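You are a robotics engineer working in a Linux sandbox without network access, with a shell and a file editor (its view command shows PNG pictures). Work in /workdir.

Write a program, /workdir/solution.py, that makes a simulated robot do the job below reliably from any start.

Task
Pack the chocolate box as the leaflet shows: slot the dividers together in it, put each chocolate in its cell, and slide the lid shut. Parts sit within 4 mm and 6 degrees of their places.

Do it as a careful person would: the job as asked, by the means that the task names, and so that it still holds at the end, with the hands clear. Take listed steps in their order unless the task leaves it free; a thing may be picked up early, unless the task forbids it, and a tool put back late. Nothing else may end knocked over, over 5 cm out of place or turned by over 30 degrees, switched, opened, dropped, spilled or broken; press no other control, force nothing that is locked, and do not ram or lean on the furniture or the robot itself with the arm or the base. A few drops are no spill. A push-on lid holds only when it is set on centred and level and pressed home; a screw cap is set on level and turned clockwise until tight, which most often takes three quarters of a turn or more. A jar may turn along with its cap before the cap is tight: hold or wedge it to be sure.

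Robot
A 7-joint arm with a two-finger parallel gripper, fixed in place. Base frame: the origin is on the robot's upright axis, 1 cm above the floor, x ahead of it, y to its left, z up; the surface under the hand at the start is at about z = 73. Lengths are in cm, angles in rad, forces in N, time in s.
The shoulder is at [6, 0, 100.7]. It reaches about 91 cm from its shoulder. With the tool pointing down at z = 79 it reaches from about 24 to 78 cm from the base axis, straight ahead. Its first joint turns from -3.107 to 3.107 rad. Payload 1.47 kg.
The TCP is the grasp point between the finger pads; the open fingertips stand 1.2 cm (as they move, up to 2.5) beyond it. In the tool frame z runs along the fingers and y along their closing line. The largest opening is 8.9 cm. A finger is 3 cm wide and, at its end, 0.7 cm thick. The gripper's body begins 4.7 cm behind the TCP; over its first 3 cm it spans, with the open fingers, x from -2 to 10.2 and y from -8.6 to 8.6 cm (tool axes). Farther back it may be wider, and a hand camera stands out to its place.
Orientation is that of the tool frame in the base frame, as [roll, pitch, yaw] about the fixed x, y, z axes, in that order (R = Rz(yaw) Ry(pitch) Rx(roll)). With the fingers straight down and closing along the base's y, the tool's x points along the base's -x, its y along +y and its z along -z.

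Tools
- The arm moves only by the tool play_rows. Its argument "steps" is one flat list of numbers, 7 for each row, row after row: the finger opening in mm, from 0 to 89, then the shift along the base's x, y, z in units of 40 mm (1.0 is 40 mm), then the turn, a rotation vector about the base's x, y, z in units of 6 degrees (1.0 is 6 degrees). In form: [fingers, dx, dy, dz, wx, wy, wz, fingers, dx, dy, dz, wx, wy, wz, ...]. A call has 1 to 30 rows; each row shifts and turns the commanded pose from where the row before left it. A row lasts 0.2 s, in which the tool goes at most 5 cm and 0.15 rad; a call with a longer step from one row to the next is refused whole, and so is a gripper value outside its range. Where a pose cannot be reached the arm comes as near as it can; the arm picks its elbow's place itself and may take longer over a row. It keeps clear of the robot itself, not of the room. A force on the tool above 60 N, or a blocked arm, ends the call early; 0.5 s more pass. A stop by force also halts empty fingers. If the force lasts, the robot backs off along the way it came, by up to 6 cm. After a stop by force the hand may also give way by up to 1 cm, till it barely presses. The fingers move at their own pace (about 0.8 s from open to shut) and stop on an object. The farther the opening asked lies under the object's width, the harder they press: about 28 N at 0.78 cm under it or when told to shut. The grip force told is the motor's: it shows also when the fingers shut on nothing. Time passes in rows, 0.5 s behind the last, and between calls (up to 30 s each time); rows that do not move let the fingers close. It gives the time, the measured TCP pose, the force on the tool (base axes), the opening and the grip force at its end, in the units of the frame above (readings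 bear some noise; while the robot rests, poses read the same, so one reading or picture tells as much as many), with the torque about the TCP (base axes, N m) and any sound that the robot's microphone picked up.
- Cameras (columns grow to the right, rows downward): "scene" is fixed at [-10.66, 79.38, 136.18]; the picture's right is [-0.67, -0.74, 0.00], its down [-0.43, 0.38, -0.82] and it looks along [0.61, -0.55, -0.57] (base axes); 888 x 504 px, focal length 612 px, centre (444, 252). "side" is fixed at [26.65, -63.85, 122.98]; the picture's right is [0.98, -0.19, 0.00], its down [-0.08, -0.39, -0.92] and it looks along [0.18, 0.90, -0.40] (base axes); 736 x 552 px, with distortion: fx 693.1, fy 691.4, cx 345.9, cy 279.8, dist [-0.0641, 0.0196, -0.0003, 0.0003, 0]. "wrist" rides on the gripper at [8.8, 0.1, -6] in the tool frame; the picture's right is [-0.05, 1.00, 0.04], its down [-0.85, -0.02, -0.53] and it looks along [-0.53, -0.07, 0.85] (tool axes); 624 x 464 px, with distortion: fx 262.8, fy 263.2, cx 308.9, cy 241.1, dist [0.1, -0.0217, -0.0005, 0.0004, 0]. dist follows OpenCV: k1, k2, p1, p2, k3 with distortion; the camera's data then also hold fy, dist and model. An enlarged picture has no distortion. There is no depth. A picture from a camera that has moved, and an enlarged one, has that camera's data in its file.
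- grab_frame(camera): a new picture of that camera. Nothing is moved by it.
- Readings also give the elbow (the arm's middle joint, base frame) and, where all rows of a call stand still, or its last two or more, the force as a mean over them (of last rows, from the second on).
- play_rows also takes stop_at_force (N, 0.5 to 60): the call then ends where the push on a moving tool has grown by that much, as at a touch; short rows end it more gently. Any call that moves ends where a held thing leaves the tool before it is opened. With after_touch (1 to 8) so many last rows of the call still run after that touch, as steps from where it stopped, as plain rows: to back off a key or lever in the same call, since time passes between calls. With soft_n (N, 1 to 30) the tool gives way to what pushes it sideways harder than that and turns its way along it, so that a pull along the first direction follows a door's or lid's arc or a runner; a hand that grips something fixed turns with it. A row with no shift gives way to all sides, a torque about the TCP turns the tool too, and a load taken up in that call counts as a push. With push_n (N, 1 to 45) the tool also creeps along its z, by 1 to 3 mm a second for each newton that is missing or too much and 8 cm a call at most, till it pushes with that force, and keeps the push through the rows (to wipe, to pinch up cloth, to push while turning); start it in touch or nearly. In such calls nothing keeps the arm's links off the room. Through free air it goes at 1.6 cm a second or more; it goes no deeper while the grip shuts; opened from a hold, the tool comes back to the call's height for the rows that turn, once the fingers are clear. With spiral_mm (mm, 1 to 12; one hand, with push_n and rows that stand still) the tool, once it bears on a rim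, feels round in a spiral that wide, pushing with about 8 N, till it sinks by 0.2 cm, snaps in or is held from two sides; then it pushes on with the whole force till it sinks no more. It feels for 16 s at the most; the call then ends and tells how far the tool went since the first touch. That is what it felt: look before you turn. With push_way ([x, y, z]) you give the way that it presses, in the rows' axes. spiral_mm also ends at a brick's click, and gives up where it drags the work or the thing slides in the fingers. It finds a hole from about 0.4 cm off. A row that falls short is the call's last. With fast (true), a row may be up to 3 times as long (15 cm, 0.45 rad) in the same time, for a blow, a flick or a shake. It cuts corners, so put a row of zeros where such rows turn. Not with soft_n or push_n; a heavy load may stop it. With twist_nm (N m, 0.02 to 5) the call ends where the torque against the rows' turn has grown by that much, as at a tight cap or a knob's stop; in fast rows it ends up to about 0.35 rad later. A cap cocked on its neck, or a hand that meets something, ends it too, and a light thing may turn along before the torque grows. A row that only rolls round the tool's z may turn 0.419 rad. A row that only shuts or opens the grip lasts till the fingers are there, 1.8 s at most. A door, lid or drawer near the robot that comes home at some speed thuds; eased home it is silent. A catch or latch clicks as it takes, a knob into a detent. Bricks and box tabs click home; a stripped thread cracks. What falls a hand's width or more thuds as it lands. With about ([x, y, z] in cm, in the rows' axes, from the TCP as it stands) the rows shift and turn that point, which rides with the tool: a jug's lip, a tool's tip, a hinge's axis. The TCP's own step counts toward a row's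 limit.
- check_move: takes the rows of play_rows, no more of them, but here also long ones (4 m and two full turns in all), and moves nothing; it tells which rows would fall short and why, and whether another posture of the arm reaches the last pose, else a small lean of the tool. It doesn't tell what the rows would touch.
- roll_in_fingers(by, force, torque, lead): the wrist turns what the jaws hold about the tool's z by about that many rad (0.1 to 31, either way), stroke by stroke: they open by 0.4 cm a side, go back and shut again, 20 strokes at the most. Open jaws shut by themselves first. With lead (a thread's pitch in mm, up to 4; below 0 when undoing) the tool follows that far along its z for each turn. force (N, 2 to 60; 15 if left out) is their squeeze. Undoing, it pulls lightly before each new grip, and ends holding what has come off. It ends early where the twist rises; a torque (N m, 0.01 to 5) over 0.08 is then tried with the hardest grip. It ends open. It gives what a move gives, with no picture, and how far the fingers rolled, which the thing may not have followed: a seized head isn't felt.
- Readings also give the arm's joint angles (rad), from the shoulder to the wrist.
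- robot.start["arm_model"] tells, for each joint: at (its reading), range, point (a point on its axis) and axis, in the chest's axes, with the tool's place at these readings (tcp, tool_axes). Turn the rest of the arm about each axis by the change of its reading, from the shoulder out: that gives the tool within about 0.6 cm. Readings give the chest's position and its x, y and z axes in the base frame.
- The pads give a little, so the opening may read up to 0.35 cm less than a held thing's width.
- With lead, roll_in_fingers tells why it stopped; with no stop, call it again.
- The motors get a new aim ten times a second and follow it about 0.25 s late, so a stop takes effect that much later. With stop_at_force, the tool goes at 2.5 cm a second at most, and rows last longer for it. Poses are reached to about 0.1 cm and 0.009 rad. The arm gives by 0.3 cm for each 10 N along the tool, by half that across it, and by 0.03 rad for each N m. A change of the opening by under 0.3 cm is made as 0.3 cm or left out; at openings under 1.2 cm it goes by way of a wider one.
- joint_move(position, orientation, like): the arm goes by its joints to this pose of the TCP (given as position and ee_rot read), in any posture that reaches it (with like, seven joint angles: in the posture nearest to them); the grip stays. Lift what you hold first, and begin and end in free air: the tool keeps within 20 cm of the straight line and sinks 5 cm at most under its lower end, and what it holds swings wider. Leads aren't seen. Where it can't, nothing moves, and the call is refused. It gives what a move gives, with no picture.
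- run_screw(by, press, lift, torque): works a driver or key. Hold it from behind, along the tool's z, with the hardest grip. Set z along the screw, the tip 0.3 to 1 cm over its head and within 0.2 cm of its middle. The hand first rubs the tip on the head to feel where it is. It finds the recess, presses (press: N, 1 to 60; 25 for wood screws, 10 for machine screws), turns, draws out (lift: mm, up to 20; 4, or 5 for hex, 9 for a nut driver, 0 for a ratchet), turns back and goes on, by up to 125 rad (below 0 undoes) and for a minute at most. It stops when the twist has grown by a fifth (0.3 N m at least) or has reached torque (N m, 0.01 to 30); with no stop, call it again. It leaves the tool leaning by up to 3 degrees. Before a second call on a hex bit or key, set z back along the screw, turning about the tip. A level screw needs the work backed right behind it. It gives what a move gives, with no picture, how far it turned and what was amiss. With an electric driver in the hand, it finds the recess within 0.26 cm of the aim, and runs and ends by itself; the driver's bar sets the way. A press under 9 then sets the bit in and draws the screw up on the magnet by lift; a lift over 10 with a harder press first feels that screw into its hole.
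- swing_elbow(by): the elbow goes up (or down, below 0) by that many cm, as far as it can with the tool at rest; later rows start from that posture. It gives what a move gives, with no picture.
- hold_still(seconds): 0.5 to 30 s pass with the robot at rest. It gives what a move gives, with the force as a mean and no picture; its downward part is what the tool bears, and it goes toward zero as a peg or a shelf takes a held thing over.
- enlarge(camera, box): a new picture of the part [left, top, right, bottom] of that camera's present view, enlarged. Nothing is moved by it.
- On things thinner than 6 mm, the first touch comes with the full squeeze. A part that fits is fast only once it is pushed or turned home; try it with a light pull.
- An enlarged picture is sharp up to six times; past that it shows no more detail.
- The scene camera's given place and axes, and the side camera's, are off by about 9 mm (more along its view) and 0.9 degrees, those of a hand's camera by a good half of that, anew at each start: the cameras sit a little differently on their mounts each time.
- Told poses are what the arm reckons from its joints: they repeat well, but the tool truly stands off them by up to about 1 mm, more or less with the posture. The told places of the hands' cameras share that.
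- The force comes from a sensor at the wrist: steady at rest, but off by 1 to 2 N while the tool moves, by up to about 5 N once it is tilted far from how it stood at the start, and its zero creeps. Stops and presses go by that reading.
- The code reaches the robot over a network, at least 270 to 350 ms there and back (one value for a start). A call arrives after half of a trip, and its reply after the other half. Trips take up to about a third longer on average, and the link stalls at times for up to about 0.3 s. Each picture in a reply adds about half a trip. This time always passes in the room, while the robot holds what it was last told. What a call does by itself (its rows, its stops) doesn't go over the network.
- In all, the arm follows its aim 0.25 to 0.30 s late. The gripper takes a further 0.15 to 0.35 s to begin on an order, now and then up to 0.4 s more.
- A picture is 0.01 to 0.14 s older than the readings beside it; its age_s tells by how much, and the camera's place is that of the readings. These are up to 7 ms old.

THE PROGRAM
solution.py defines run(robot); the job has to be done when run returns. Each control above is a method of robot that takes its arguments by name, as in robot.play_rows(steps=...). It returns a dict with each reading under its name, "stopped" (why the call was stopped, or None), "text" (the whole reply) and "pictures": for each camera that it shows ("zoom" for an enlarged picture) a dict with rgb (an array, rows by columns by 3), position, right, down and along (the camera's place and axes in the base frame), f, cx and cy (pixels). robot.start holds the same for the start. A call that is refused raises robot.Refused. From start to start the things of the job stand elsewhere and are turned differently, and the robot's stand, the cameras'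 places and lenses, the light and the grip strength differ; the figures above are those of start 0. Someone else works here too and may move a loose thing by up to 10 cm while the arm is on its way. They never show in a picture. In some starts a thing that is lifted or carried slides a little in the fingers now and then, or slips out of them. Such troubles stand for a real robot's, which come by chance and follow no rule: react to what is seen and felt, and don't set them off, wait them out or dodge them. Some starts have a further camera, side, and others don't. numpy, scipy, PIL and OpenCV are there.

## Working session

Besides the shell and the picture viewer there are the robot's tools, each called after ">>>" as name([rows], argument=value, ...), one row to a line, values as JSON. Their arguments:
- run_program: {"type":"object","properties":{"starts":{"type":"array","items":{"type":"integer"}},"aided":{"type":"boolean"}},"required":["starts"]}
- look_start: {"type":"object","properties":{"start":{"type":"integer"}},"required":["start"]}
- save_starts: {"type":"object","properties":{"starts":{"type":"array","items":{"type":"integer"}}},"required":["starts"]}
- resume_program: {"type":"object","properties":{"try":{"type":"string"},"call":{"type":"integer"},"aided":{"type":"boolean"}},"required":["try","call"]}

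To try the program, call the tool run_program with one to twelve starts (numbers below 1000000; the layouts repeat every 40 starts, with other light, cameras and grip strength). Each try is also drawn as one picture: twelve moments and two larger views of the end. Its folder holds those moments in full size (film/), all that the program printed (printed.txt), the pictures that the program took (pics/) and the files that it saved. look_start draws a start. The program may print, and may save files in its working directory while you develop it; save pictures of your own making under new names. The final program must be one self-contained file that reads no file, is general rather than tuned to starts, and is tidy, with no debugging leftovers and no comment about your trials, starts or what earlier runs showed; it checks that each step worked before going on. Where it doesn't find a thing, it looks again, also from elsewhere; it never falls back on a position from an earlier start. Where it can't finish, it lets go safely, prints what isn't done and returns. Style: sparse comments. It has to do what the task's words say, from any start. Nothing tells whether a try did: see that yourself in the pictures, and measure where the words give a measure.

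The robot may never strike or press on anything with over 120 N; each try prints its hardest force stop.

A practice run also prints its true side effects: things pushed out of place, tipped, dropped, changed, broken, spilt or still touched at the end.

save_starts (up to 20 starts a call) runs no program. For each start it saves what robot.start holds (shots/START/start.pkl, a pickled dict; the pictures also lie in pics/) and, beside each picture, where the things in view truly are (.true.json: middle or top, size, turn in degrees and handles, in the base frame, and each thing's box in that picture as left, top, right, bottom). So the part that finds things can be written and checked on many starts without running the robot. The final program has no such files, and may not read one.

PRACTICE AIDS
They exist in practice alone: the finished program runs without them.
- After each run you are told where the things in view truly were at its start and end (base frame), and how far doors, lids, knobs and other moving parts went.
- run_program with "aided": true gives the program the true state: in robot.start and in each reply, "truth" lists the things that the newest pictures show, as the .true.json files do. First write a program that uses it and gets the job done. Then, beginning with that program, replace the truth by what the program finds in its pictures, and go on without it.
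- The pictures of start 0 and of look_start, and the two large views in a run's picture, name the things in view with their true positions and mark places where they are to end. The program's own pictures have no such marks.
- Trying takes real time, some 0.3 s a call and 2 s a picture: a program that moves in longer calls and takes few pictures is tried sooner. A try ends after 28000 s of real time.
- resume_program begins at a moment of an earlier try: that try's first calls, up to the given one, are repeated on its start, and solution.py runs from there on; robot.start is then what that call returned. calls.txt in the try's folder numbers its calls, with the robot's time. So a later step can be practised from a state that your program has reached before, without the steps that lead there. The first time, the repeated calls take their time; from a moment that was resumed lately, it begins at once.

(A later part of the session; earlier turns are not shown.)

```bash
cd /workdir && sed -n 310,700p src/k_steps.py
```

```text
        for (cost, grip), skew in itertools.product(self.holds, range(-40, 41, 10)):
            pose = face @ self.stood @ Pose(-0.75 * Z, turn(X * skew * DEG)) @ grip.moved(0.75 * Z)
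            opening = 1.3 + abs(skew) / 45
            if pose.z[2] < -0.6 and (obstacles is None or finger_room(pose, opening, obstacles) > 0):
                cost += self.arm.effort(pose.moved(2 * Z), self.bench.above(pose, CARRY))
                options.append((cost + abs(skew) / 10 + 12 * grip.tilt, (grip, pose, opening)))
        return [option for option in options if math.isfinite(option[0])]

    def rests(self):
        """Places on the box's walls, with the top edge jutting out, and the costs of the new grip there."""
        box = self.bench.box
        walls = [(x, side * 5.05, (1 - side) * math.pi / 2) for x in (0, -4, 4) for side in (1, -1)]
        for x, y, yaw in walls + [(-9.5, 0, math.pi / 2)]:
            rest = level(self.step.scale * vec(x, y, BOX_TOP + DIVIDER_THICK), yaw)
            room = np.linalg.norm(flat(self.obstacles - (box @ rest)(9 * Y)), axis=1).min()
            cost = min((cost for cost, _ in self.scoops(box @ rest, None)), default=math.inf)
            yield cost + max(0, 6 - room) + abs(x) / 20, rest

    def edge_grips(self):
        """Grips across the divider's height, with the fingertips as level as the pads allow."""
        bench, rests, options = self.bench, list(self.rests()), []
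        for x in np.arange(0.6 - self.half, self.half - 0.5, 0.7):
            for lean, grip in grips(vec(x, 0, -0.6), self.width):
                skew = np.clip(math.asin((self.face @ grip).y[2]) / DEG, -12, 12)
                pose = skewed(self.face @ grip, skew).moved(-abs(skew) / 40 * Z)
                room = finger_room(pose.moved(0.3 * Z), self.width + 0.7, self.obstacles)
                if room > 0:
                    cost = (self.arm.effort(pose, bench.above(pose, HOVER)) + 12 * abs(pose.x[2])
                            + 0.3 * (lean + abs(x)) + 6 * max(0, 0.6 - room))
                    options += [(cost + more + self.arm.effort(bench.above(bench.box @ rest @ grip, CARRY)),
                                 (pose, skew, rest)) for more, rest in rests]
        return [option for option in options if math.isfinite(option[0])]

    def lay_on_wall(self):
        bench, arm = self.bench, self.arm
        options = [] if self.step.awkward else self.edge_grips()
        self.step.awkward = bool(options)  # until the grip has held
        if not options:
            self.free()
            raise Trouble("the divider had to be moved clear")
        pose, skew, rest = cheapest(options, "")
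        bench.hover(pose, self.width + 0.7)
        bench.take(pose.moved(-0.5 * Z), self.width, self.width - 0.6,
                   short=1.2 + abs(skew) / 40 + 1.5 * abs(pose.x[2]))
        grip = self.face.inv() @ skewed(arm.pose, -skew)
        grip = grip.moved(-grip.p[1] * Y)
        note('rest', rest.p, grip.p, skew)
        arm.rise(CARRY, 1.0)
        self.step.awkward = False
        bench.carry_to_box(rest @ grip)
        goal = bench.box @ rest @ grip
        arm.settle(bench.above(goal, HOVER), 0.06, self.half)
        arm.feel(goal.moved(-0.3 * Z), 3, 0.3)
        note('laid', arm.pose.p - goal.p, arm.reply['force'], arm.opening)
        bench.let_go(self.width + 0.7)
        self.step.stock.lost = (bench.box @ rest).p
        return bench.box @ rest

    def room(self, shift):
        """How good a place the divider would have, moved by this much: clear of things, yet near the box."""
        spots = self.face(lattice(vec(0, -0.7, 0.7) * self.half, (0,))) + shift
        clear = np.linalg.norm(flat(self.obstacles - spots[:, None]), axis=2).min(1)
        return np.minimum(clear, 4).mean() - 0.05 * norm(spots[0] - self.bench.box.p)

    def free(self):
        """Moves the divider to where there is more room: a flat one is drawn, any other pushed."""
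        bench, arm, face = self.bench, self.arm, self.face
        if face.tilt < 0.2 and face.p[2] < arm.table + 1.2:
            shift = max(4 * toward(face.yaw + np.arange(8) * 45 * DEG), key=self.room)
            roomy = np.linalg.norm(flat(self.obstacles - face.p - shift), axis=1).min() > 3
            return bench.drag(face(lattice(vec(0, -0.5, 0.5) * self.half, (0,))), shift, roomy * 50 * DEG)
        pose, shift = cheapest(self.pushes(), "the divider cannot be got at")
        bench.hover(pose, 0)
        arm.settle(bench.above(pose, HOVER), 0.07, 4)
        arm.feel(pose, 3)
        arm.feel(arm.pose.moved(shift), 8)
        note('pushed', shift, arm.pose.p - pose.p, arm.reply['stopped'])

    def pushes(self):
        """Pushes that topple a divider standing on its head, or else shift it along and off the block."""
        bench, face = self.bench, self.face
        high = face(math.copysign(self.width / 2, face.y[2]) * Y) - 0.5 * Z
        beneath = np.linalg.norm(flat(self.step.stock.block - face.p), axis=1) < 2.6
        on_block = beneath.sum() > 20 and abs(face.x[2]) < 0.07
        far = 12 if on_block else 5
        if on_block:
            high[2] = max(high[2] - 0.4, self.arm.table + BLOCK_TOP * bench.scale + 0.14)
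        if face.y[2] < -0.7:
            pushes = [(high + x * face.x, -unit(flat(face.z)), 5) for x in (0, 1 - self.half, self.half - 1)]
        else:
            pushes = [(high - side * self.half * face.x + y * flat(face.p - high), side * unit(flat(face.x)), far)
                      for side in (1, -1) for y in (0.3, 0, 1, 2)[:2 if on_block else 4]]
        for (spot, way, far), yaw in itertools.product(pushes, (90, -90, 0, 180)):
            passed = self.obstacles - np.arange(far + 1)[:, None, None] * way
            for lean, pose in grips(spot - 2.3 * way, 0, [heading(way) + yaw * DEG]):
                if lean < 1.1 and finger_room(pose, 0, passed).min() > 0:
                    effort = self.arm.effort(pose, pose.moved(far * way), bench.above(pose, HOVER))
                    yield effort + 2 * lean + (yaw % 180 == 0) - self.room((far - 1.5) * way), (pose, far * way)


class DividerStock(Stock):
    """The dividers that are not yet in their slots."""

    def __init__(self, bench):
        super().__init__(bench)
        self.across, self.standing, self.fallen, self.block = None, [], [], NO_LOAD

    def spots(self):
        bench = self.bench
        yield from self.places()
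        for views in bench.surveys():
            known = [(bench.box.p, 13)] + [(spot, 13) for spot in (lid_spot(bench, views), sweets_spot(bench, views))
                                           if spot is not None]
            yield from clutter(views, bench.box.p, bench.arm.table, known)[:2]

    def find(self, length):
        bench = self.bench
        bench.arm.asked = WIDE
        for spot in self.spots():
            if bench.arm.radius(spot) < 92 and self.look(spot, length):
                if spot is not self.lost:
                    self.spot = np.mean([pose.p for _, pose in self.standing + self.fallen], 0)
                self.across = self.standing[0][1].y if self.standing and not self.fallen else None
                return
        raise Trouble("no such divider is to be seen")

    def look(self, spot, length):
        """Tells whether there is such a divider; fallen ones are looked for once anything is amiss."""
        bench, table = self.bench, self.bench.arm.table
        across = toward(bench.arm.bearing(spot) + 0.9) if self.across is None else self.across
        radius = 18 if spot is self.lost else 14
        views = bench.eyes.look_twice(spot, radius, across=across)
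        if self.across is None:
            views.append(bench.eyes.look_from(ring(spot, radius), 27, 0.3 * np.cross(across, Z)))
        found = dividers_in(views, spot, 16, table, bench.scale, [length, SHORT, SHORT, SHORT])
        self.standing, self.fallen = [pair for pair in found if not bench.in_box(pair[1].p)], []
        if length not in dict(self.standing) or self.across is None and self.spot is not None:
            self.add_fallen(views, spot, 16)
        note('dividers', len(self.standing), [(n, f.p, f.y[2], f.x[2]) for n, f in self.fallen], level=2)
        return length in dict(self.standing + self.fallen)

    def add_fallen(self, views, spot, radius):
        bench = self.bench
        found = fallen_in(views, spot, radius, bench.arm.table, bench.scale)
        self.fallen = [(length, face) for length, face in found if face.y[2] < 0.92]
        for length, face in self.fallen:
            self.standing = [(size, pose) for size, pose in self.standing
                             if (abs(face.inv()(pose.p)) > (length / 2, 1.9, 0.8)).any()]
            for view in views:
                view.hide(around(face, bench.scale * vec(length, DIVIDER_HIGH) / 2, 0.35, -0.1))
        wood = woodwork(views, spot, bench.arm.table)
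        self.block = wood[~bench.in_box(wood)]

    def examine(self, length, face):
        """The fallen divider as views from right across it show it."""
        eyes = self.bench.eyes
        views = eyes.look_twice(face.p, 13, 22, unit(np.cross(Z, face.x)), 0.45)
        self.add_fallen(views + [eyes.look_from(ring(face.p, 13), 22)], face.p, 6)
        note('examined', [(n, f.p, f.y[2], f.x[2]) for n, f in self.fallen])
        return cheapest([(norm(pose.p - face.p), pose) for size, pose in self.fallen if size == length],
                        "the fallen divider cannot be made out")

    def obstacles(self, wanted):
        """Points on the box and on the other dividers."""
        outlines = [shape(length).at(pose, self.bench.scale)
                    for shape, found in ((divider_top, self.standing), (divider_face, self.fallen))
                    for length, pose in found if pose is not wanted]
        return np.vstack([outline.points for outline in outlines] + [self.bench.box_points()])


def sweets_spot(bench, views, kind=None):
    """The middle of the chocolates that the overview shows outside the box."""
    height = bench.arm.table + PLATTER * bench.scale
    found = [pair for view in views
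             for pair in chocolates_in([view], view.on_level([view.centre * (1, 0.8)], height)[0], 34, bench.scale)]
    spots = np.array([pose.p for sort, pose in found if sort in ((kind,) if kind else ("red", "gold"))
                      and not bench.in_box(pose.p, 1)]).reshape(-1, 3)
    if not len(spots):
        return None
    near = np.linalg.norm(spots[:, None] - spots, axis=2) < 18
    return spots[near[near.sum(1).argmax()]].mean(0)


def lid_spot(bench, views):
    height = bench.arm.table + 1.4
    lid, score = strongest(lid_in([view], view.on_level([view.centre * (1, 0.8)], height)[0], 34, bench.scale)
                           for view in views)
    return lid.p if score > 0.65 else None


class Platter(Stock):
    """The chocolates that are not yet in the box."""

    def __init__(self, bench):
        super().__init__(bench)
        self.level, self.vacated = bench.arm.table + PLATTER * bench.scale, []

    def in_box(self, point):
        return self.bench.in_box(point, 0.3)

    def spots(self, kind):
        yield from self.places()
        for views in self.bench.surveys():
            spot = sweets_spot(self.bench, views, None if self.spot is None else kind)
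            if spot is not None:
                yield spot
            looked = [] if spot is None else [spot]
            for view in views:
                middle = view.on_level([view.centre * (1, 0.8)], self.level)[0]
                for _, pose in tumbled_in([view], middle - 0.3 * Z, 34, self.bench.scale, self.in_box):
                    if all(norm(pose.p - other) > 11 for other in looked) and len(looked) < 5:
                        looked.append(pose.p)
                        yield pose.p

    def find(self, kind):
        """The chocolates at a place where one of this kind stands or any lies tipped over."""
        bench = self.bench
        bench.arm.asked = WIDE
        for spot in self.spots(kind):
            usual, spot = self.spot is None or spot is self.spot, flat(spot) + self.level * Z
            views = bench.eyes.look_twice(spot, 17, 29)
            found = [(sort, Pose(flat(pose.p) + self.level * Z) if -0.35 < pose.p[2] - self.level else pose)
                     for sort, pose in chocolates_in(views, spot, 18, bench.scale, 0.8) if not self.in_box(pose.p)]
            note('sweets', len(found), level=2)
            tipped = [] if usual and kind in dict(found) else self.tipped(views, spot)
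            if tipped:
                return tipped + [pair for pair in found if all(norm(pair[1](Z) - pose(Z)) > 2 for _, pose in tipped)]
            if kind in dict(found):
                if usual or len(found) > 1:
                    self.spot, self.lost = np.mean([pose.p for _, pose in found], 0), None
                return found
        raise Trouble(f"no {kind} chocolate is to be seen")

    def tipped(self, views, spot):
        bench = self.bench
        views = views + bench.eyes.look_twice(spot, 17, 29, toward(bench.arm.bearing(spot) + 0.6), 0.7)
        found = tumbled_in(views, spot - 0.2 * Z, 18, bench.scale, self.in_box)
        return [(kind, pose) for kind, pose in found
                if pose.z[2] < 0.9 and sum(view.shows(ring(pose(Z), 1.5)).all() for view in views) > 2]


class Chocolate(Step):
    """Takes a chocolate gently and lets it into its cell from just above the dividers."""

    tries = 9

    def __init__(self, bench, platter, index):
        super().__init__(bench, platter)
        self.kind, self.cell = bench.kinds[index], self.scale * CELLS[index]
        self.name = f"Chocolate {index + 1} ({self.kind})"
        self.width, self.still_needed, self.released = 2.8 * self.scale, bench.kinds[index:].count(self.kind), False
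        self.loose, self.fetches, self.doubted = self.width + 0.35, 0, 0 * Z
        along = np.arange(-9.5, 9.5, 0.12)
        walls = [lattice(along, (-4.6, 4.6, -5.1, 5.1), (3.3, 4, BOX_TOP)),
                 lattice((-9.05, -9.5), along, (3.3, 4, BOX_TOP)),
                 lattice((9.05, 9.5), along, (GROOVE,)),
                 lattice(along, (-0.15, 0.15), (3.3,)),
                 lattice(np.add.outer(SLOTS, (-0.15, 0.15)).ravel(), along, (3.3,)),
                 lattice(along[::4], along[::4], (2.9,))]
        walls = self.scale * np.vstack(walls) - self.cell
        self.walls = walls[np.linalg.norm(flat(walls), axis=1) < 3.8]

    def done(self):
        view = self.bench.look_at_box(flat(self.cell) / 20, 18 + 2 * self.attempt)
        cell = self.bench.box(self.cell)
        pose, score = fit_chocolate([view], self.kind, self.scale, Pose(cell))
        there = score > 0.6 and kind_at([view], pose, self.scale) == self.kind
        note(self.name, score, there, (pose.p - cell) @ self.bench.box.R, level=2 if there and norm(pose.p - cell) < 0.25 else 1)
        return there

    def act(self):
        self.make_room()
        sweets = self.stock.find(self.kind)
        if sweets[0][1].z[2] < 0.9:
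            return self.stand_up(*sweets[0], sweets)
        if self.released and [kind for kind, _ in sweets].count(self.kind) < self.still_needed:
            raise Trouble("the chocolate is not seen to sit right in its cell")
        self.insert(self.fetch(*self.choose(sweets)))

    def surface(self, kind, pose):
        return pose(self.scale * np.vstack([ring(height * Z, radius) for radius, height in CUP + PROFILES[kind]]))

    def obstacles(self, wanted, sweets):
        others = [self.surface(kind, pose) for kind, pose in sweets if pose is not wanted]
        return np.vstack(others + [self.bench.box_points()])

    def stand_up(self, kind, part, sweets):
        """Leans the hand over with a tipped chocolate, and sets it down as near upright as it can."""
        bench, arm, leans = self.bench, self.arm, (-22, -12, 0, 25, 40, 50)
        middle, obstacles = part(1.3 * self.scale * Z), self.obstacles(part, sweets)
        places = [(0, spot + 1.6 * Z) for spot in self.stock.vacated] + [(12, middle + 0.3 * Z)]

        def holds(spot, lean):
            for yaw in heading(part.z) + np.arange(12) * 30 * DEG:
                pose = Pose(spot, pointing_down(yaw) @ turn(Y * lean * DEG))
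                pose = pose @ Pose((lean / 100, 0, 0.45 - fingertip(self.width)))
                room = min(finger_room(pose, self.width + 0.6, obstacles), bench.hand_room(pose),
                           np.linalg.norm(obstacles - spot, axis=1).min() - 1.0)
                cost = arm.effort(pose.moved(0.5 * Z), bench.above(pose, CARRY)) + 0.1 * abs(arm.posture(pose)[2])
                yield cost + 4 * max(0, 1.2 - room) if room > 0 else math.inf, pose

        goals = [min(((price + cost, pose, spot[2] - 1.4) for price, spot in places
                      for cost, pose in holds(spot, lean)), key=lambda goal: goal[0]) for lean in leans]
        options = [(cost + more + math.acos(0.999 * (goal @ pick.inv() @ part).z[2]) / DEG / 3, (pick, goal, floor))
                   for lean in leans for cost, pick in holds(middle, lean) for more, goal, floor in goals]
        pick, goal, floor = cheapest(options, "the tipped chocolate cannot be got at")
        note('stand up', kind, math.acos(part.z[2] * 0.999) / DEG, middle, pick.tilt / DEG, goal.tilt / DEG, goal.p, math.acos(0.999 * (goal @ pick.inv() @ part).z[2]) / DEG)
        width, self.stock.lost = min(self.width, np.ptp(self.surface(kind, part) @ pick.y)), middle
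        bench.hover(pick, self.width + 0.6)
        bench.take(pick, width, width - 0.42, slack=0.45, short=0.7)
        goal = goal.moved((floor - self.surface(kind, goal @ arm.pose.inv() @ part)[:, 2].min()) * Z)
        arm.rise(CARRY, 1.0)
        arm.travel(bench.above(goal, CARRY), 2.5)
        arm.feel(goal, 4.5)
        bench.let_go(self.width + 0.6)
        self.stock.lost = goal(2 * Z)

    def drops(self, grip):
        """Tool poses that hold the chocolate as low in its cell as the fingers can go, with their costs."""
        falls, options = np.arange(0.4, 4.6, 0.04), []
        for yaw in np.arange(8) * 45 * DEG:
            turned = level(0 * Z, yaw - heading(grip.y)) @ grip
            room = finger_room(turned, self.loose, self.walls - falls[:, None, None] * Z)
            fall = falls[room < 0.07].max() + 0.1
            pose = self.bench.box @ turned.moved(self.cell + fall * Z)
            options.append((4 * fall + self.arm.effort(pose, self.bench.above(pose, CARRY)), pose))
        return options

    def choose(self, sweets):
        """The chocolate and the grip; one near the fingers' edge lets them go down beside the box's walls."""
        holds, options = [], []
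        height = max(0.9, GRIP_HEIGHTS[self.kind] - 0.15 * (self.fetches // 2))
        upright = grips(height * self.scale * Z, self.width, [0])
        for (lean, grip), offset in itertools.product(upright, (0, 0.95, -0.95, 1.05, -1.05)):
            grip = grip.moved(offset * grip.x)
            holds.append((1.5 * lean + 0.5 * abs(offset) + min(cost for cost, _ in self.drops(grip)), grip))
        for kind, part in sweets:
            if kind != self.kind:
                continue
            obstacles = np.vstack([self.obstacles(part, sweets), ring(part.p, 3.2, 40)])
            for (cost, grip), yaw in itertools.product(holds, np.arange(24) * 15 * DEG):
                pose = part @ level(0 * Z, yaw) @ grip
                room = finger_room(pose, self.width + 0.8, obstacles)
                if room > 0.05:
                    cost += self.arm.effort(pose, self.bench.above(pose, HOVER)) + 4 * max(0, 0.7 - room)
                    options.append((cost + 0.1 * abs(self.arm.posture(pose)[2]), (part, part.inv() @ pose)))
        return cheapest(options, "no such chocolate can be gripped")

    def fetch(self, part, grip):
        bench = self.bench
        bench.hover(part @ grip, self.width + 0.8)
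        view = self.eyes.look(ring(part(Z), 4))
        seen, score = fit_chocolate([view], self.kind, self.scale, part)
        note('hover', score, seen.p - part.p, grip.tilt / DEG, level=2)
        if score < 0.65:
            seen, refound, self.doubted = part, norm(part.p - self.doubted) < 0.4, part.p
            if not refound:
                self.stock.lost = part.p
                raise Trouble("the chocolate is not seen where it was")
        self.fetches += 1
        bench.take(seen @ grip, self.width, self.width - 0.46)
        grip = seen.inv() @ self.arm.pose
        self.stock.vacated.append(seen.p)
        self.arm.rise(CARRY, 1.0)
        return grip.moved(-grip.y * (grip.p @ grip.y))

    def insert(self, grip):
        bench, arm = self.bench, self.arm
        place = bench.box.inv() @ cheapest(self.drops(grip), "the cell is out of reach")
        bench.carry_to_box(place)
        goal = bench.box @ place
        for ready in (bench.above(goal, BOX_TOP + 3.4), goal.moved(0.4 * Z)):
            if ready.p[2] > goal.p[2] and not arm.feel(ready, 4.5):
                arm.settle(ready, 0.06, 3)
        arm.feel(goal, 4.5, 0.3)
        note('drop', arm.pose.p - goal.p, arm.reply['stopped'], arm.reply['finger_force'], arm.reply['force'][2], (goal @ grip.inv()).p[2] - bench.box(self.cell)[2], (grip.inv().p)[0])
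        self.released = True
        bench.let_go(self.loose)


ENTRY = 1.3  # how deep the first stroke takes the lid's tip


class Lid(Step):
    """Takes the lid by its handle, feeds it into the grooves and pushes it shut."""

    name, tries = "The lid", 8

    def __init__(self, bench):
        super().__init__(bench)
        self.shut = Pose(self.scale * vec(BOX_WALL - BOX_HALF[0] + LID_HALF[0], 0, GROOVE + LID_THICK))
```

```bash
cd /workdir && cat src/j_job.py src/g_dividers.py src/d_kit.py
```

```text
# ---------------------------------------------------------------- the bench

def around(pose, half, margin, height=0.0):
    return pose(lattice((-half[0] - margin, half[0] + margin), (-half[1] - margin, half[1] + margin), (height,)))


class Bench:
    """What is known of the work place, and the handling that all steps share."""

    def __init__(self, robot):
        self.arm = Arm(robot)
        self.eyes = Eyes(self.arm)
        scene = self.eyes.camera("scene")
        self.middle = self.arm.bearing(scene.on_level([scene.centre], self.arm.table)[0])
        self.overview, self.box, self.scale, self.kinds, self.source = [], None, 0.96, None, None
        self.watching, self.station = [], None

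    def survey(self, shift=0.0, radius=62):
        """Looks down on the table from three high places."""
        arm, views = self.arm, []
        arm.asked = WIDE
        arm.lift_elbow(3)
        bearings = self.middle + (shift + vec(-30, 0, 30)) * DEG
        for bearing in bearings[::1 if arm.bearing(arm.pose.p) < bearings[1] else -1]:
            spot = flat(arm.shoulder) + radius * toward(bearing) + arm.table * Z
            with suppress(Trouble):
                views.append(self.eyes.look_from(ring(spot, 60), 50, off=22 * DEG))
        self.overview = views
        return views

    def surveys(self):
        """The overview at hand, then fresh ones from other places; the leaflet, once read, is left out."""
        for place in (None, (0, 62), (15, 48), (-35, 60), (35, 60)):
            views = self.survey(*place) if place else self.overview
            for view in views if self.kinds else ():
                frame, span = self.arm.leaflet
                view.hide(frame(lattice(*span.T[:2])))
            if views:
                yield views

    def read_leaflet(self):
        arm, eyes = self.arm, self.eyes

        def charts(view):
            readings = (read_chart(view, *guess) for guess in chart_guesses(view, arm.table, arm.shoulder))
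            return filter(None, readings)

        fixed = [eyes.camera(name) for name in eyes.fixed]
        for view in itertools.chain(fixed, itertools.chain.from_iterable(self.surveys())):
            for pose, size, _ in charts(view):
                arm.leaflet = pose, size * SHEET_SPAN
                close = eyes.look_from(ring(pose.p, 20), 46, -0.45 * toward(arm.bearing(pose.p)), off=8 * DEG)
                for pose, size, self.kinds in charts(close):
                    arm.leaflet = pose, size * SHEET_SPAN
                    return
        raise Trouble("the leaflet's chart cannot be read")

    def measure_box(self):
        """Finds the box, and by it the kit's scale, the table's height and the wrist camera's place."""
        arm, eyes = self.arm, self.eyes
        for overview in self.surveys():
            fits = [box_in([view], arm.table, view.on_level([view.centre], arm.table)[0], 36, self.scale, 2.0)
                    for view in overview]
            box, score = strongest(fits)
            if score < 0.45:
                continue
            box = level(flat(box.p) + arm.table * Z, box.yaw)
            corners, bearing = around(box, BOX_HALF, 2, 3), arm.bearing(box.p)
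            views = [eyes.look_from(corners, distance, turn(Z * bearing) @ slant, bearing + yaw)
                     for distance, slant, yaw in ((36, 0 * Z, -1.2), (17, -0.45 * Y, -0.5), (16, 0.4 * X, 0),
                                                  (30, 0.45 * Y, 0.5), (20, 0 * Z, 1.3))]
            _, box, scale, score = strongest(calibrate(views + overview, pose, self.scale, 1.5)
                                             for pose in (box, box.reversed()))
            note('calibration', score, scale * 19.6, box.p, box.yaw / DEG, _.p)
            if score > 0.6:
                correction, self.box, self.scale, _ = calibrate(views + overview, self.touched(box, scale), scale, 0.02)
                note('recalibration', _, self.scale * 19.6, self.box.p, correction.p)
                arm.table, eyes.correction["wrist"] = self.box.p[2], correction
                self.overview = [view.placed(view.pose @ correction) for view in overview]
                return
        raise Trouble("the box cannot be found")

    def touched(self, box, scale):
        """The box's pose with its height set right by a touch on its floor."""
        arm = self.arm
        poses = [box @ Pose(spot + fingertip(1.9) * Z, pointing_down(yaw)) for yaw in np.arange(4) * math.pi / 2
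                 for spot in scale * lattice((-5, 0, 5), (0,), (BOX_FLOOR,))]
        with suppress(Trouble):
            pose = cheapest([(arm.effort(pose) + 0.1 * pose.gap(arm.pose)[1], pose) for pose in poses], "")
            self.hover(pose, 1.9)
            if not arm.feel(pose.moved(0.6 * Z)):
                free = arm.weigh()
                arm.feel(pose.moved(-0.3 * Z), 25, 0.3)
                if arm.weigh() - free > 1.5:
                    note('touch', arm.pose.p - pose.p, arm.reply['force'][2] - free)
                    return box.moved((arm.pose.p - pose.p) * Z)
        return box

    def track_box(self, view, outline=BOX_RIM, enough=0.62):
        """Updates the box's place from a view; False if it is not where it was."""
        fits = [fit(outline, self.scale, self.box.moved(x * self.box.x), [view], (0.5, 0.5, 0.1, 0, 0, 0.04))
                for x in (0, -0.7, 0.7, -1.4, -2.1, -2.8)]
        box, score = strongest(fits) if strongest(fits)[1] > fits[0][1] + 0.12 else fits[0]
        note('box', score, box.p - self.box.p, level=2)
        if score > enough:
            self.box = box
        return score > enough

    def look_at_box(self, slant=0 * Z, distance=20, beyond=0.0):
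        """A close view of the box, which is searched for if it has been moved."""
        for attempt in range(3):
            corners = around(self.box.moved(beyond / 2 * self.box.x), BOX_HALF + beyond / 2 * X, 1, 3)
            bearing = self.arm.bearing(self.box.p)
            yaw = bearing + (wrap(heading(self.box.y) - bearing, math.pi) if beyond else 0)
            view = self.eyes.look_from(corners, distance, self.box.R @ slant, yaw, (22 if beyond else 18) * DEG)
            if self.track_box(view, BOX_SIDES, 0.7 - 0.1 * attempt) if beyond else self.track_box(view):
                return view
            wide = self.eyes.look_from(ring(self.box.p, 24), 36 + 6 * attempt)
            box, score = box_in([wide], self.arm.table, self.box.p, 14 + 6 * attempt, self.scale)
            note('box searched', score, box.p - self.box.p)
            if score > 0.5:
                self.box = box if box.x @ self.box.x > 0 else box.reversed()
        raise Trouble("the box has gone out of sight")

    def afar(self, name, beyond):
        return self.eyes.look(around(self.box.moved(beyond / 2 * self.box.x), BOX_HALF + beyond / 2 * X, 4, 4), name)

    def from_afar(self, beyond=0.0):
        """Views by those fixed cameras that see the box well enough to have their places corrected by it."""
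        eyes, views, self.watching = self.eyes, [], []
        for name in eyes.fixed:
            view = self.afar(name, beyond)
            pose, score = aligned(view, self.box, self.scale)
            note('aligned', name, score, view.pose.inv()(pose.p), level=2)
            if score > 0.65:
                eyes.correction[name] = eyes.correction[name] @ view.pose.inv() @ pose
                views.append(view.placed(pose))
                self.watching.append(name)
        return views

    def shoved(self):
        """How far the box has given way along its length, as long as a fixed camera sees its ends."""
        before, fits = self.box, [(self.box, 0)]
        for view in [self.afar(name, 10) for name in self.watching]:
            for back in np.arange(-3, 3.6, 0.35):
                box, score = fit(BOX_RIM, self.scale, before.moved(-back * before.x), [view], (0.5, 0.5, 0, 0, 0, 0.05))
                fits.append((box, min(score, 0.1 + support([(view, BOX_ENDS.at(box, self.scale))]))))
        box, score = strongest(fits)
        note('shoved', score, before.inv()(box.p), wrap(box.yaw - before.yaw) / DEG)
        if score > 0.55:
            self.box = box
        else:
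            self.watching = []
        return max(0.0, (before.p - self.box.p) @ before.x)

    def in_box(self, points, margin=0.0):
        return (abs(self.box.inv()(points)) < BOX_HALF + margin)[..., :2].all(-1)

    def box_points(self):
        return BOX_RIM.at(self.box, self.scale).points

    def hand_room(self, pose):
        """The distance of the hand's body from the box."""
        gaps = np.linalg.norm(pose(HAND[2:, :3]) - self.box_points()[:, None], axis=2)
        return (gaps - HAND[2:, 3]).min()

    def hover(self, pose, opening):
        """Brings the empty hand over a grip."""
        arm = self.arm
        arm.rise(CARRY)
        arm.asked = opening
        arm.travel(self.above(pose, HOVER))

    def carry_to_box(self, place, height=None):
        """Brings the hand over a pose given in the box's frame, and follows the box if it has been moved."""
        def view():
            pose = self.box @ place
            if norm(flat(pose.p - self.arm.pose.p)) > 1:
                self.arm.travel(self.above(pose, CARRY), 3.0)
            if height:
                self.arm.line(pose.moved(height * Z))
            return self.eyes.look()

        seen = view()
        if not self.track_box(seen):
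            self.look_at_box()
            seen = view()
            self.track_box(seen)
        return seen

    def above(self, pose, height):
        return pose.moved((self.arm.table + height - pose.p[2]) * Z)

    def take(self, pose, width, closed=0.0, slack=0.35, short=0.3):
        """Goes down from over the grip, shuts the fingers and checks what is between them."""
        arm, opening = self.arm, self.arm.asked
        arm.settle(self.above(pose, arm.pose.p[2] - arm.table), 0.07, 4)
        if arm.feel(pose, 4.5) and arm.pose.p[2] > pose.p[2] + short:
            raise Trouble("the fingers met something on the way down")
        self.source = arm.pose, opening
        arm.jaws(closed)
        note('took', arm.opening, width, arm.reply['finger_force'], arm.pose.p - pose.p, level=2)
        if abs(arm.opening - width) > slack or arm.reply["finger_force"] < 1.2:
            raise Trouble("the fingers did not get hold of the part")

    def drag(self, spots, shift, angle=0.0):
        """Draws and turns a flat part under the shut fingertips, set on one of the spots."""
        arm = self.arm
        yaws = arm.bearing(spots[0]) + np.arange(-2, 2) * 45 * DEG
        poses = [(lean + 0.2 * norm(spot - spots[0]), pose) for spot in spots for lean, pose in grips(spot, 0, yaws)]
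        pose = cheapest([(cost + arm.effort(pose, self.above(pose, HOVER)) + 0.1 * abs(arm.posture(pose)[2]), pose)
                         for cost, pose in poses if finger_room(pose, 0, self.box_points()) > 0.1],
                        "the part is out of reach")
        self.hover(pose, 0)
        arm.feel(pose.moved(-1.5 * Z), 3)
        goal = min((Pose(arm.pose.p + shift, turn(Z * by) @ arm.pose.R) for by in (angle, -angle)), key=arm.effort)
        arm.play(arm.steps(arm.pose, goal, 0.5), push_n=4, push_way=[0, 0, -1])
        note('dragged', shift, arm.reply['force'], arm.reply['stopped'])

    def let_go(self, opening):
        self.source, self.arm.load = None, NO_LOAD
        with suppress(Slipped):
            self.arm.jaws(opening)

    def put_back(self):
        """Returns what the fingers hold to where it came from and lifts the hand."""
        arm = self.arm
        if self.source:
            pose, opening = self.source
            try:
                if arm.pose.gap(pose)[0] > 0.5:
                    arm.rise(CARRY, 1.0)
                    arm.travel(self.above(pose, CARRY), 2.5)
                    arm.settle(self.above(pose, HOVER))
                    arm.feel(pose)
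            except Trouble as trouble:
                print(f"While putting a part back: {trouble}.")
            self.let_go(opening)
        arm.rise(CARRY)


# ---------------------------------------------------------------- finding dividers
# A divider's frame lies in the middle of its top edge, with x along it and z up.

def divider_top(length, sides=True, ends=True):
    if length == LONG:
        stops = sorted([-LONG / 2, LONG / 2] + [x + side for x in SLOTS for side in (-0.28, 0.28)])
    else:
        stops = [0.08 - SHORT / 2, SHORT / 2 - 0.08]
    edges, half = [], DIVIDER_THICK / 2
    for start, end in zip(stops[::2], stops[1::2]):
        if sides:
            edges += [(vec(start + 0.1, half, 0), vec(end - 0.1, half, 0), -Y)]
        if ends:
            edges += [(vec(x, 0, 0), vec(x, 0.1, 0), way) for x, way in ((start, X), (end, -X))]
    return Outline.of(mirrored(edges, Y), 0.4)


def divider_silhouette(length, scale, pose, view):
    half, axes = scale * vec(length, DIVIDER_THICK, DIVIDER_HIGH) / 2, np.eye(3)
    middle = pose.moved(-half[2] * pose.z)
    eye, edges = middle.inv()(view.pose.p), []
    for front, back in itertools.product([*axes, *-axes], repeat=2):
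        if front @ back == 0 and front @ eye > abs(front) @ half and back @ eye <= abs(back) @ half:
            spot, along = (front + back) * half, np.cross(front, back)
            inward, reach = unit(np.cross(along, spot - eye)), along * np.maximum(half - 0.25, 0.1)
            edges.append((spot - reach, spot + reach, inward))
    return Outline.of(edges, 0.35, "tone").at(middle)


def fit_divider(views, length, scale, pose):
    """A standing divider's pose and support."""
    slack = 0.2, 0.2, 0.3, 0, 0.05, 0.03
    pose, _ = fit(divider_top(length, ends=False), scale, pose, views, slack, (0.25, 0.2, 0.15))
    pose, ends = fit(divider_top(length, sides=False), scale, pose, views, (1, 0, 0, 0, 0, 0), (0.8, 0.5, 0.3))
    pose, whole = fit(divider_top(length), scale, pose, views, slack, (0.2, 0.15, 0.1))
    sightings = sum(view.shows(divider_top(length).at(pose, scale).points) for view in views)
    seen = np.mean(sightings > 0) ** 3 * min(1.0, 2.5 * np.mean(sightings > 1))
    return pose, seen * whole * (0.5 + 0.5 * ends) * min(1.0, 1.5 * shine(views, pose, length * scale))


def held_divider(close, afar, length, scale, part, pivot):
    """The pose of a divider that may have slid in its own plane or turned about the pivot."""
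    def turned(degrees):
        pose = part @ Pose(pivot, turn(Y * degrees * DEG)) @ Pose(-pivot)
        shifts = lattice(np.arange(-8, 9) / 10, (0,), np.arange(-8, 10) / 10) @ pose.R.T
        strength = np.mean([edge_strength(view, divider_silhouette(length, scale, pose, view), shifts)
                            for view in afar], 0) - 0.05 * np.linalg.norm(shifts, axis=1) - abs(degrees) / 200
        return pose.moved(shifts[strength.argmax()]), strength.max()

    def scene(x):
        pose = guess.nudged(x)
        return ([(close, divider_top(length).at(pose, scale))]
                + [(view, outline.at(pose @ guess.inv())) for view, outline in zip(afar, outlines)])

    guess = strongest([(part, 0.3)] + [turned(degrees) for degrees in np.arange(-15, 16) * LONG / length if afar])[0]
    outlines = [divider_silhouette(length, scale, guess, view) for view in afar]
    best = adjust(scene, (0.3, 0.1, 0.15, 0, 0.02, 0.01), (0.3, 0.2, 0.15, 0.1))
    return guess.nudged(best), max(support([pair]) for pair in scene(best))


def shine(views, pose, length):
    """How bright a divider's top edge is, against the brightest wood close by."""
    along = np.linspace(-0.47, 0.47, 24) * length
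    shares = []
    for view in views:
        wood = view.sample(view.wood, pose(lattice(along, np.linspace(-1.5, 1.5, 21)))).reshape(24, 21)
        wood = wood[np.isfinite(wood[:, 10])]
        if len(wood) > 5:
            low, high = np.nanpercentile(wood, (10, 96))
            shares.append((np.percentile(wood[:, 10], 25) - low) / (high - low + 20))
    return min(shares, default=0.0)


def dividers_in(views, centre, radius, table, scale, lengths):
    """Pairs of length and pose of the dividers that stand within the radius."""
    plan, found = Plan(centre, radius, 0.12), []
    heights = table + scale * (DIVIDER_HIGH + vec(0, 0.6, 1.5))

    def taken(pose):
        return any((abs(other.inv()(pose.p)) < (size * scale / 2 + 2, 0.3, 9)).all() for size, other in found)

    for length in sorted(set(lengths), reverse=True):
        yaws = np.arange(0, 180, 27 / length) * DEG
        fits = []
        for guess in plan.search(views, divider_top(length), scale, heights, yaws, 60, 0.3):
            if not taken(guess) and len(fits) < 6 * lengths.count(length) + 4:
                fits.append(fit_divider(views, length, scale, guess))
        for pose, score in sorted(fits, key=lambda pair: -pair[1]):
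            wanted = sum(size == length for size, _ in found) < lengths.count(length)
            if DEBUG and not taken(pose): print('%.2f'%score,end='* ' if wanted and score>.5 else ' ')
            if wanted and score > 0.45 and not taken(pose):
                found.append((length, pose))
    return found


def wooden(view):
    r, g, _ = np.moveaxis(view.colour, 2, 0)
    warmth = (r - g) / (r + g + 20)
    return np.float32(warmth > np.median(warmth) + 0.05)


def woodwork(views, centre, table):
    """Points at the heights of the divider block at which no view shows the bare table."""
    plan = Plan(centre, 20, 0.3)
    points = np.vstack([plan.ground + (table + height) * Z for height in (0.6, 1.2)])
    return points[np.fmin.reduce([view.sample(wooden(view), points) for view in views]) > 0.5]


def clutter(views, centre, table, known):
    """Places with many wooden edges, apart from the known ones, the busiest first."""
    plan, busy = Plan(centre, 55, 0.25), 0
    for view in views:
        edges = np.hypot(*np.gradient(view.wood))
        layer = wooden(view) * edges / (edges + 10)
        busy = np.maximum(busy, cv2.GaussianBlur(np.nan_to_num(plan.picture(view, layer, table + 2)), (0, 0), 12))
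    for point, radius in known:
        busy[np.linalg.norm(plan.ground - flat(point), axis=2) < radius] = 0
    return [plan.ground[at] + (table + 3) * Z for at in plan.peaks(busy, 4, 12)]


# ---------------------------------------------------------------- the kit
# Sizes are those of a kit at scale 1. The box's x points to its open end, the lid's to its handle.

BOX_HALF, BOX_WALL, BOX_FLOOR, BOX_TOP, GROOVE = vec(9.8, 5.35, 0), 0.75, 0.5, 4.7, 3.7
CELLS = [vec(x, y, BOX_FLOOR) for y in (2.375, -2.375) for x in (6.9, 2.3, -2.3, -6.9)]
SLOTS = 4.6, 0.0, -4.6
LONG, SHORT, DIVIDER_THICK, DIVIDER_HIGH = 17.85, 8.9, 0.3, 2.8
BLOCK_TOP = 1.55
LID_HALF, LID_THICK = vec(9.375, 4.89, 0), 0.4
HANDLE, HANDLE_HALF = vec(8.68, 0, 1.6), vec(0.6, 2.5, 0)

BOX_RIM = Outline.of(mirrored([
    (vec(-9.8, 5.35, 4.7), vec(9.8, 5.35, 4.7), -Y), (vec(-9.05, 4.6, 4.7), vec(8.8, 4.6, 4.7), Y),
    (vec(-9.8, 0, 4.7), vec(-9.8, 5.35, 4.7), X), (vec(-9.05, 0, 4.7), vec(-9.05, 4.6, 4.7), -X),
    (vec(9.8, 0, 3.7), vec(9.8, 3.9, 3.7), -X), (vec(9.05, 0.6, 3.7), vec(9.05, 3.9, 3.7), X),
    (vec(9.8, 4.7, 4.7), vec(9.8, 5.25, 4.7), -X)], Y))
BOX_ENDS = BOX_RIM.part(BOX_RIM.inward[:, 0] != 0)
BOX_SIDES = Outline.of(mirrored([(vec(-9.8, 5.35, 4.7), vec(9.8, 5.35, 4.7), -Y)]
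                                + 6 * mirrored([(vec(9.8, 4.9, 4.7), vec(9.8, 5.25, 4.7), -X)], X), Y))
LID_FRAME = Outline.of(mirrored([
    (vec(-8.7, 4.89, 0), vec(9.3, 4.89, 0), -Y), (vec(-8.5, 3.99, 0), vec(7.8, 3.99, 0), Y),
    (vec(9.375, 3.3, 0), vec(9.375, 4.89, 0), -X), (vec(7.975, 3.2, 0), vec(7.975, 3.9, 0), X),
    (vec(-9.375, 0, -0.08), vec(-9.375, 4.5, -0.08), X), (vec(-8.625, 0, 0), vec(-8.625, 3.9, 0), -X)], Y))
LID_ENDS = LID_FRAME.part(LID_FRAME.inward[:, 0] != 0)
LID_WINDOW = [LID_FRAME.part((LID_FRAME.inward @ way > 0) & (LID_FRAME.points @ way > 0)) for way in (X, -X, Y, -Y)]
```

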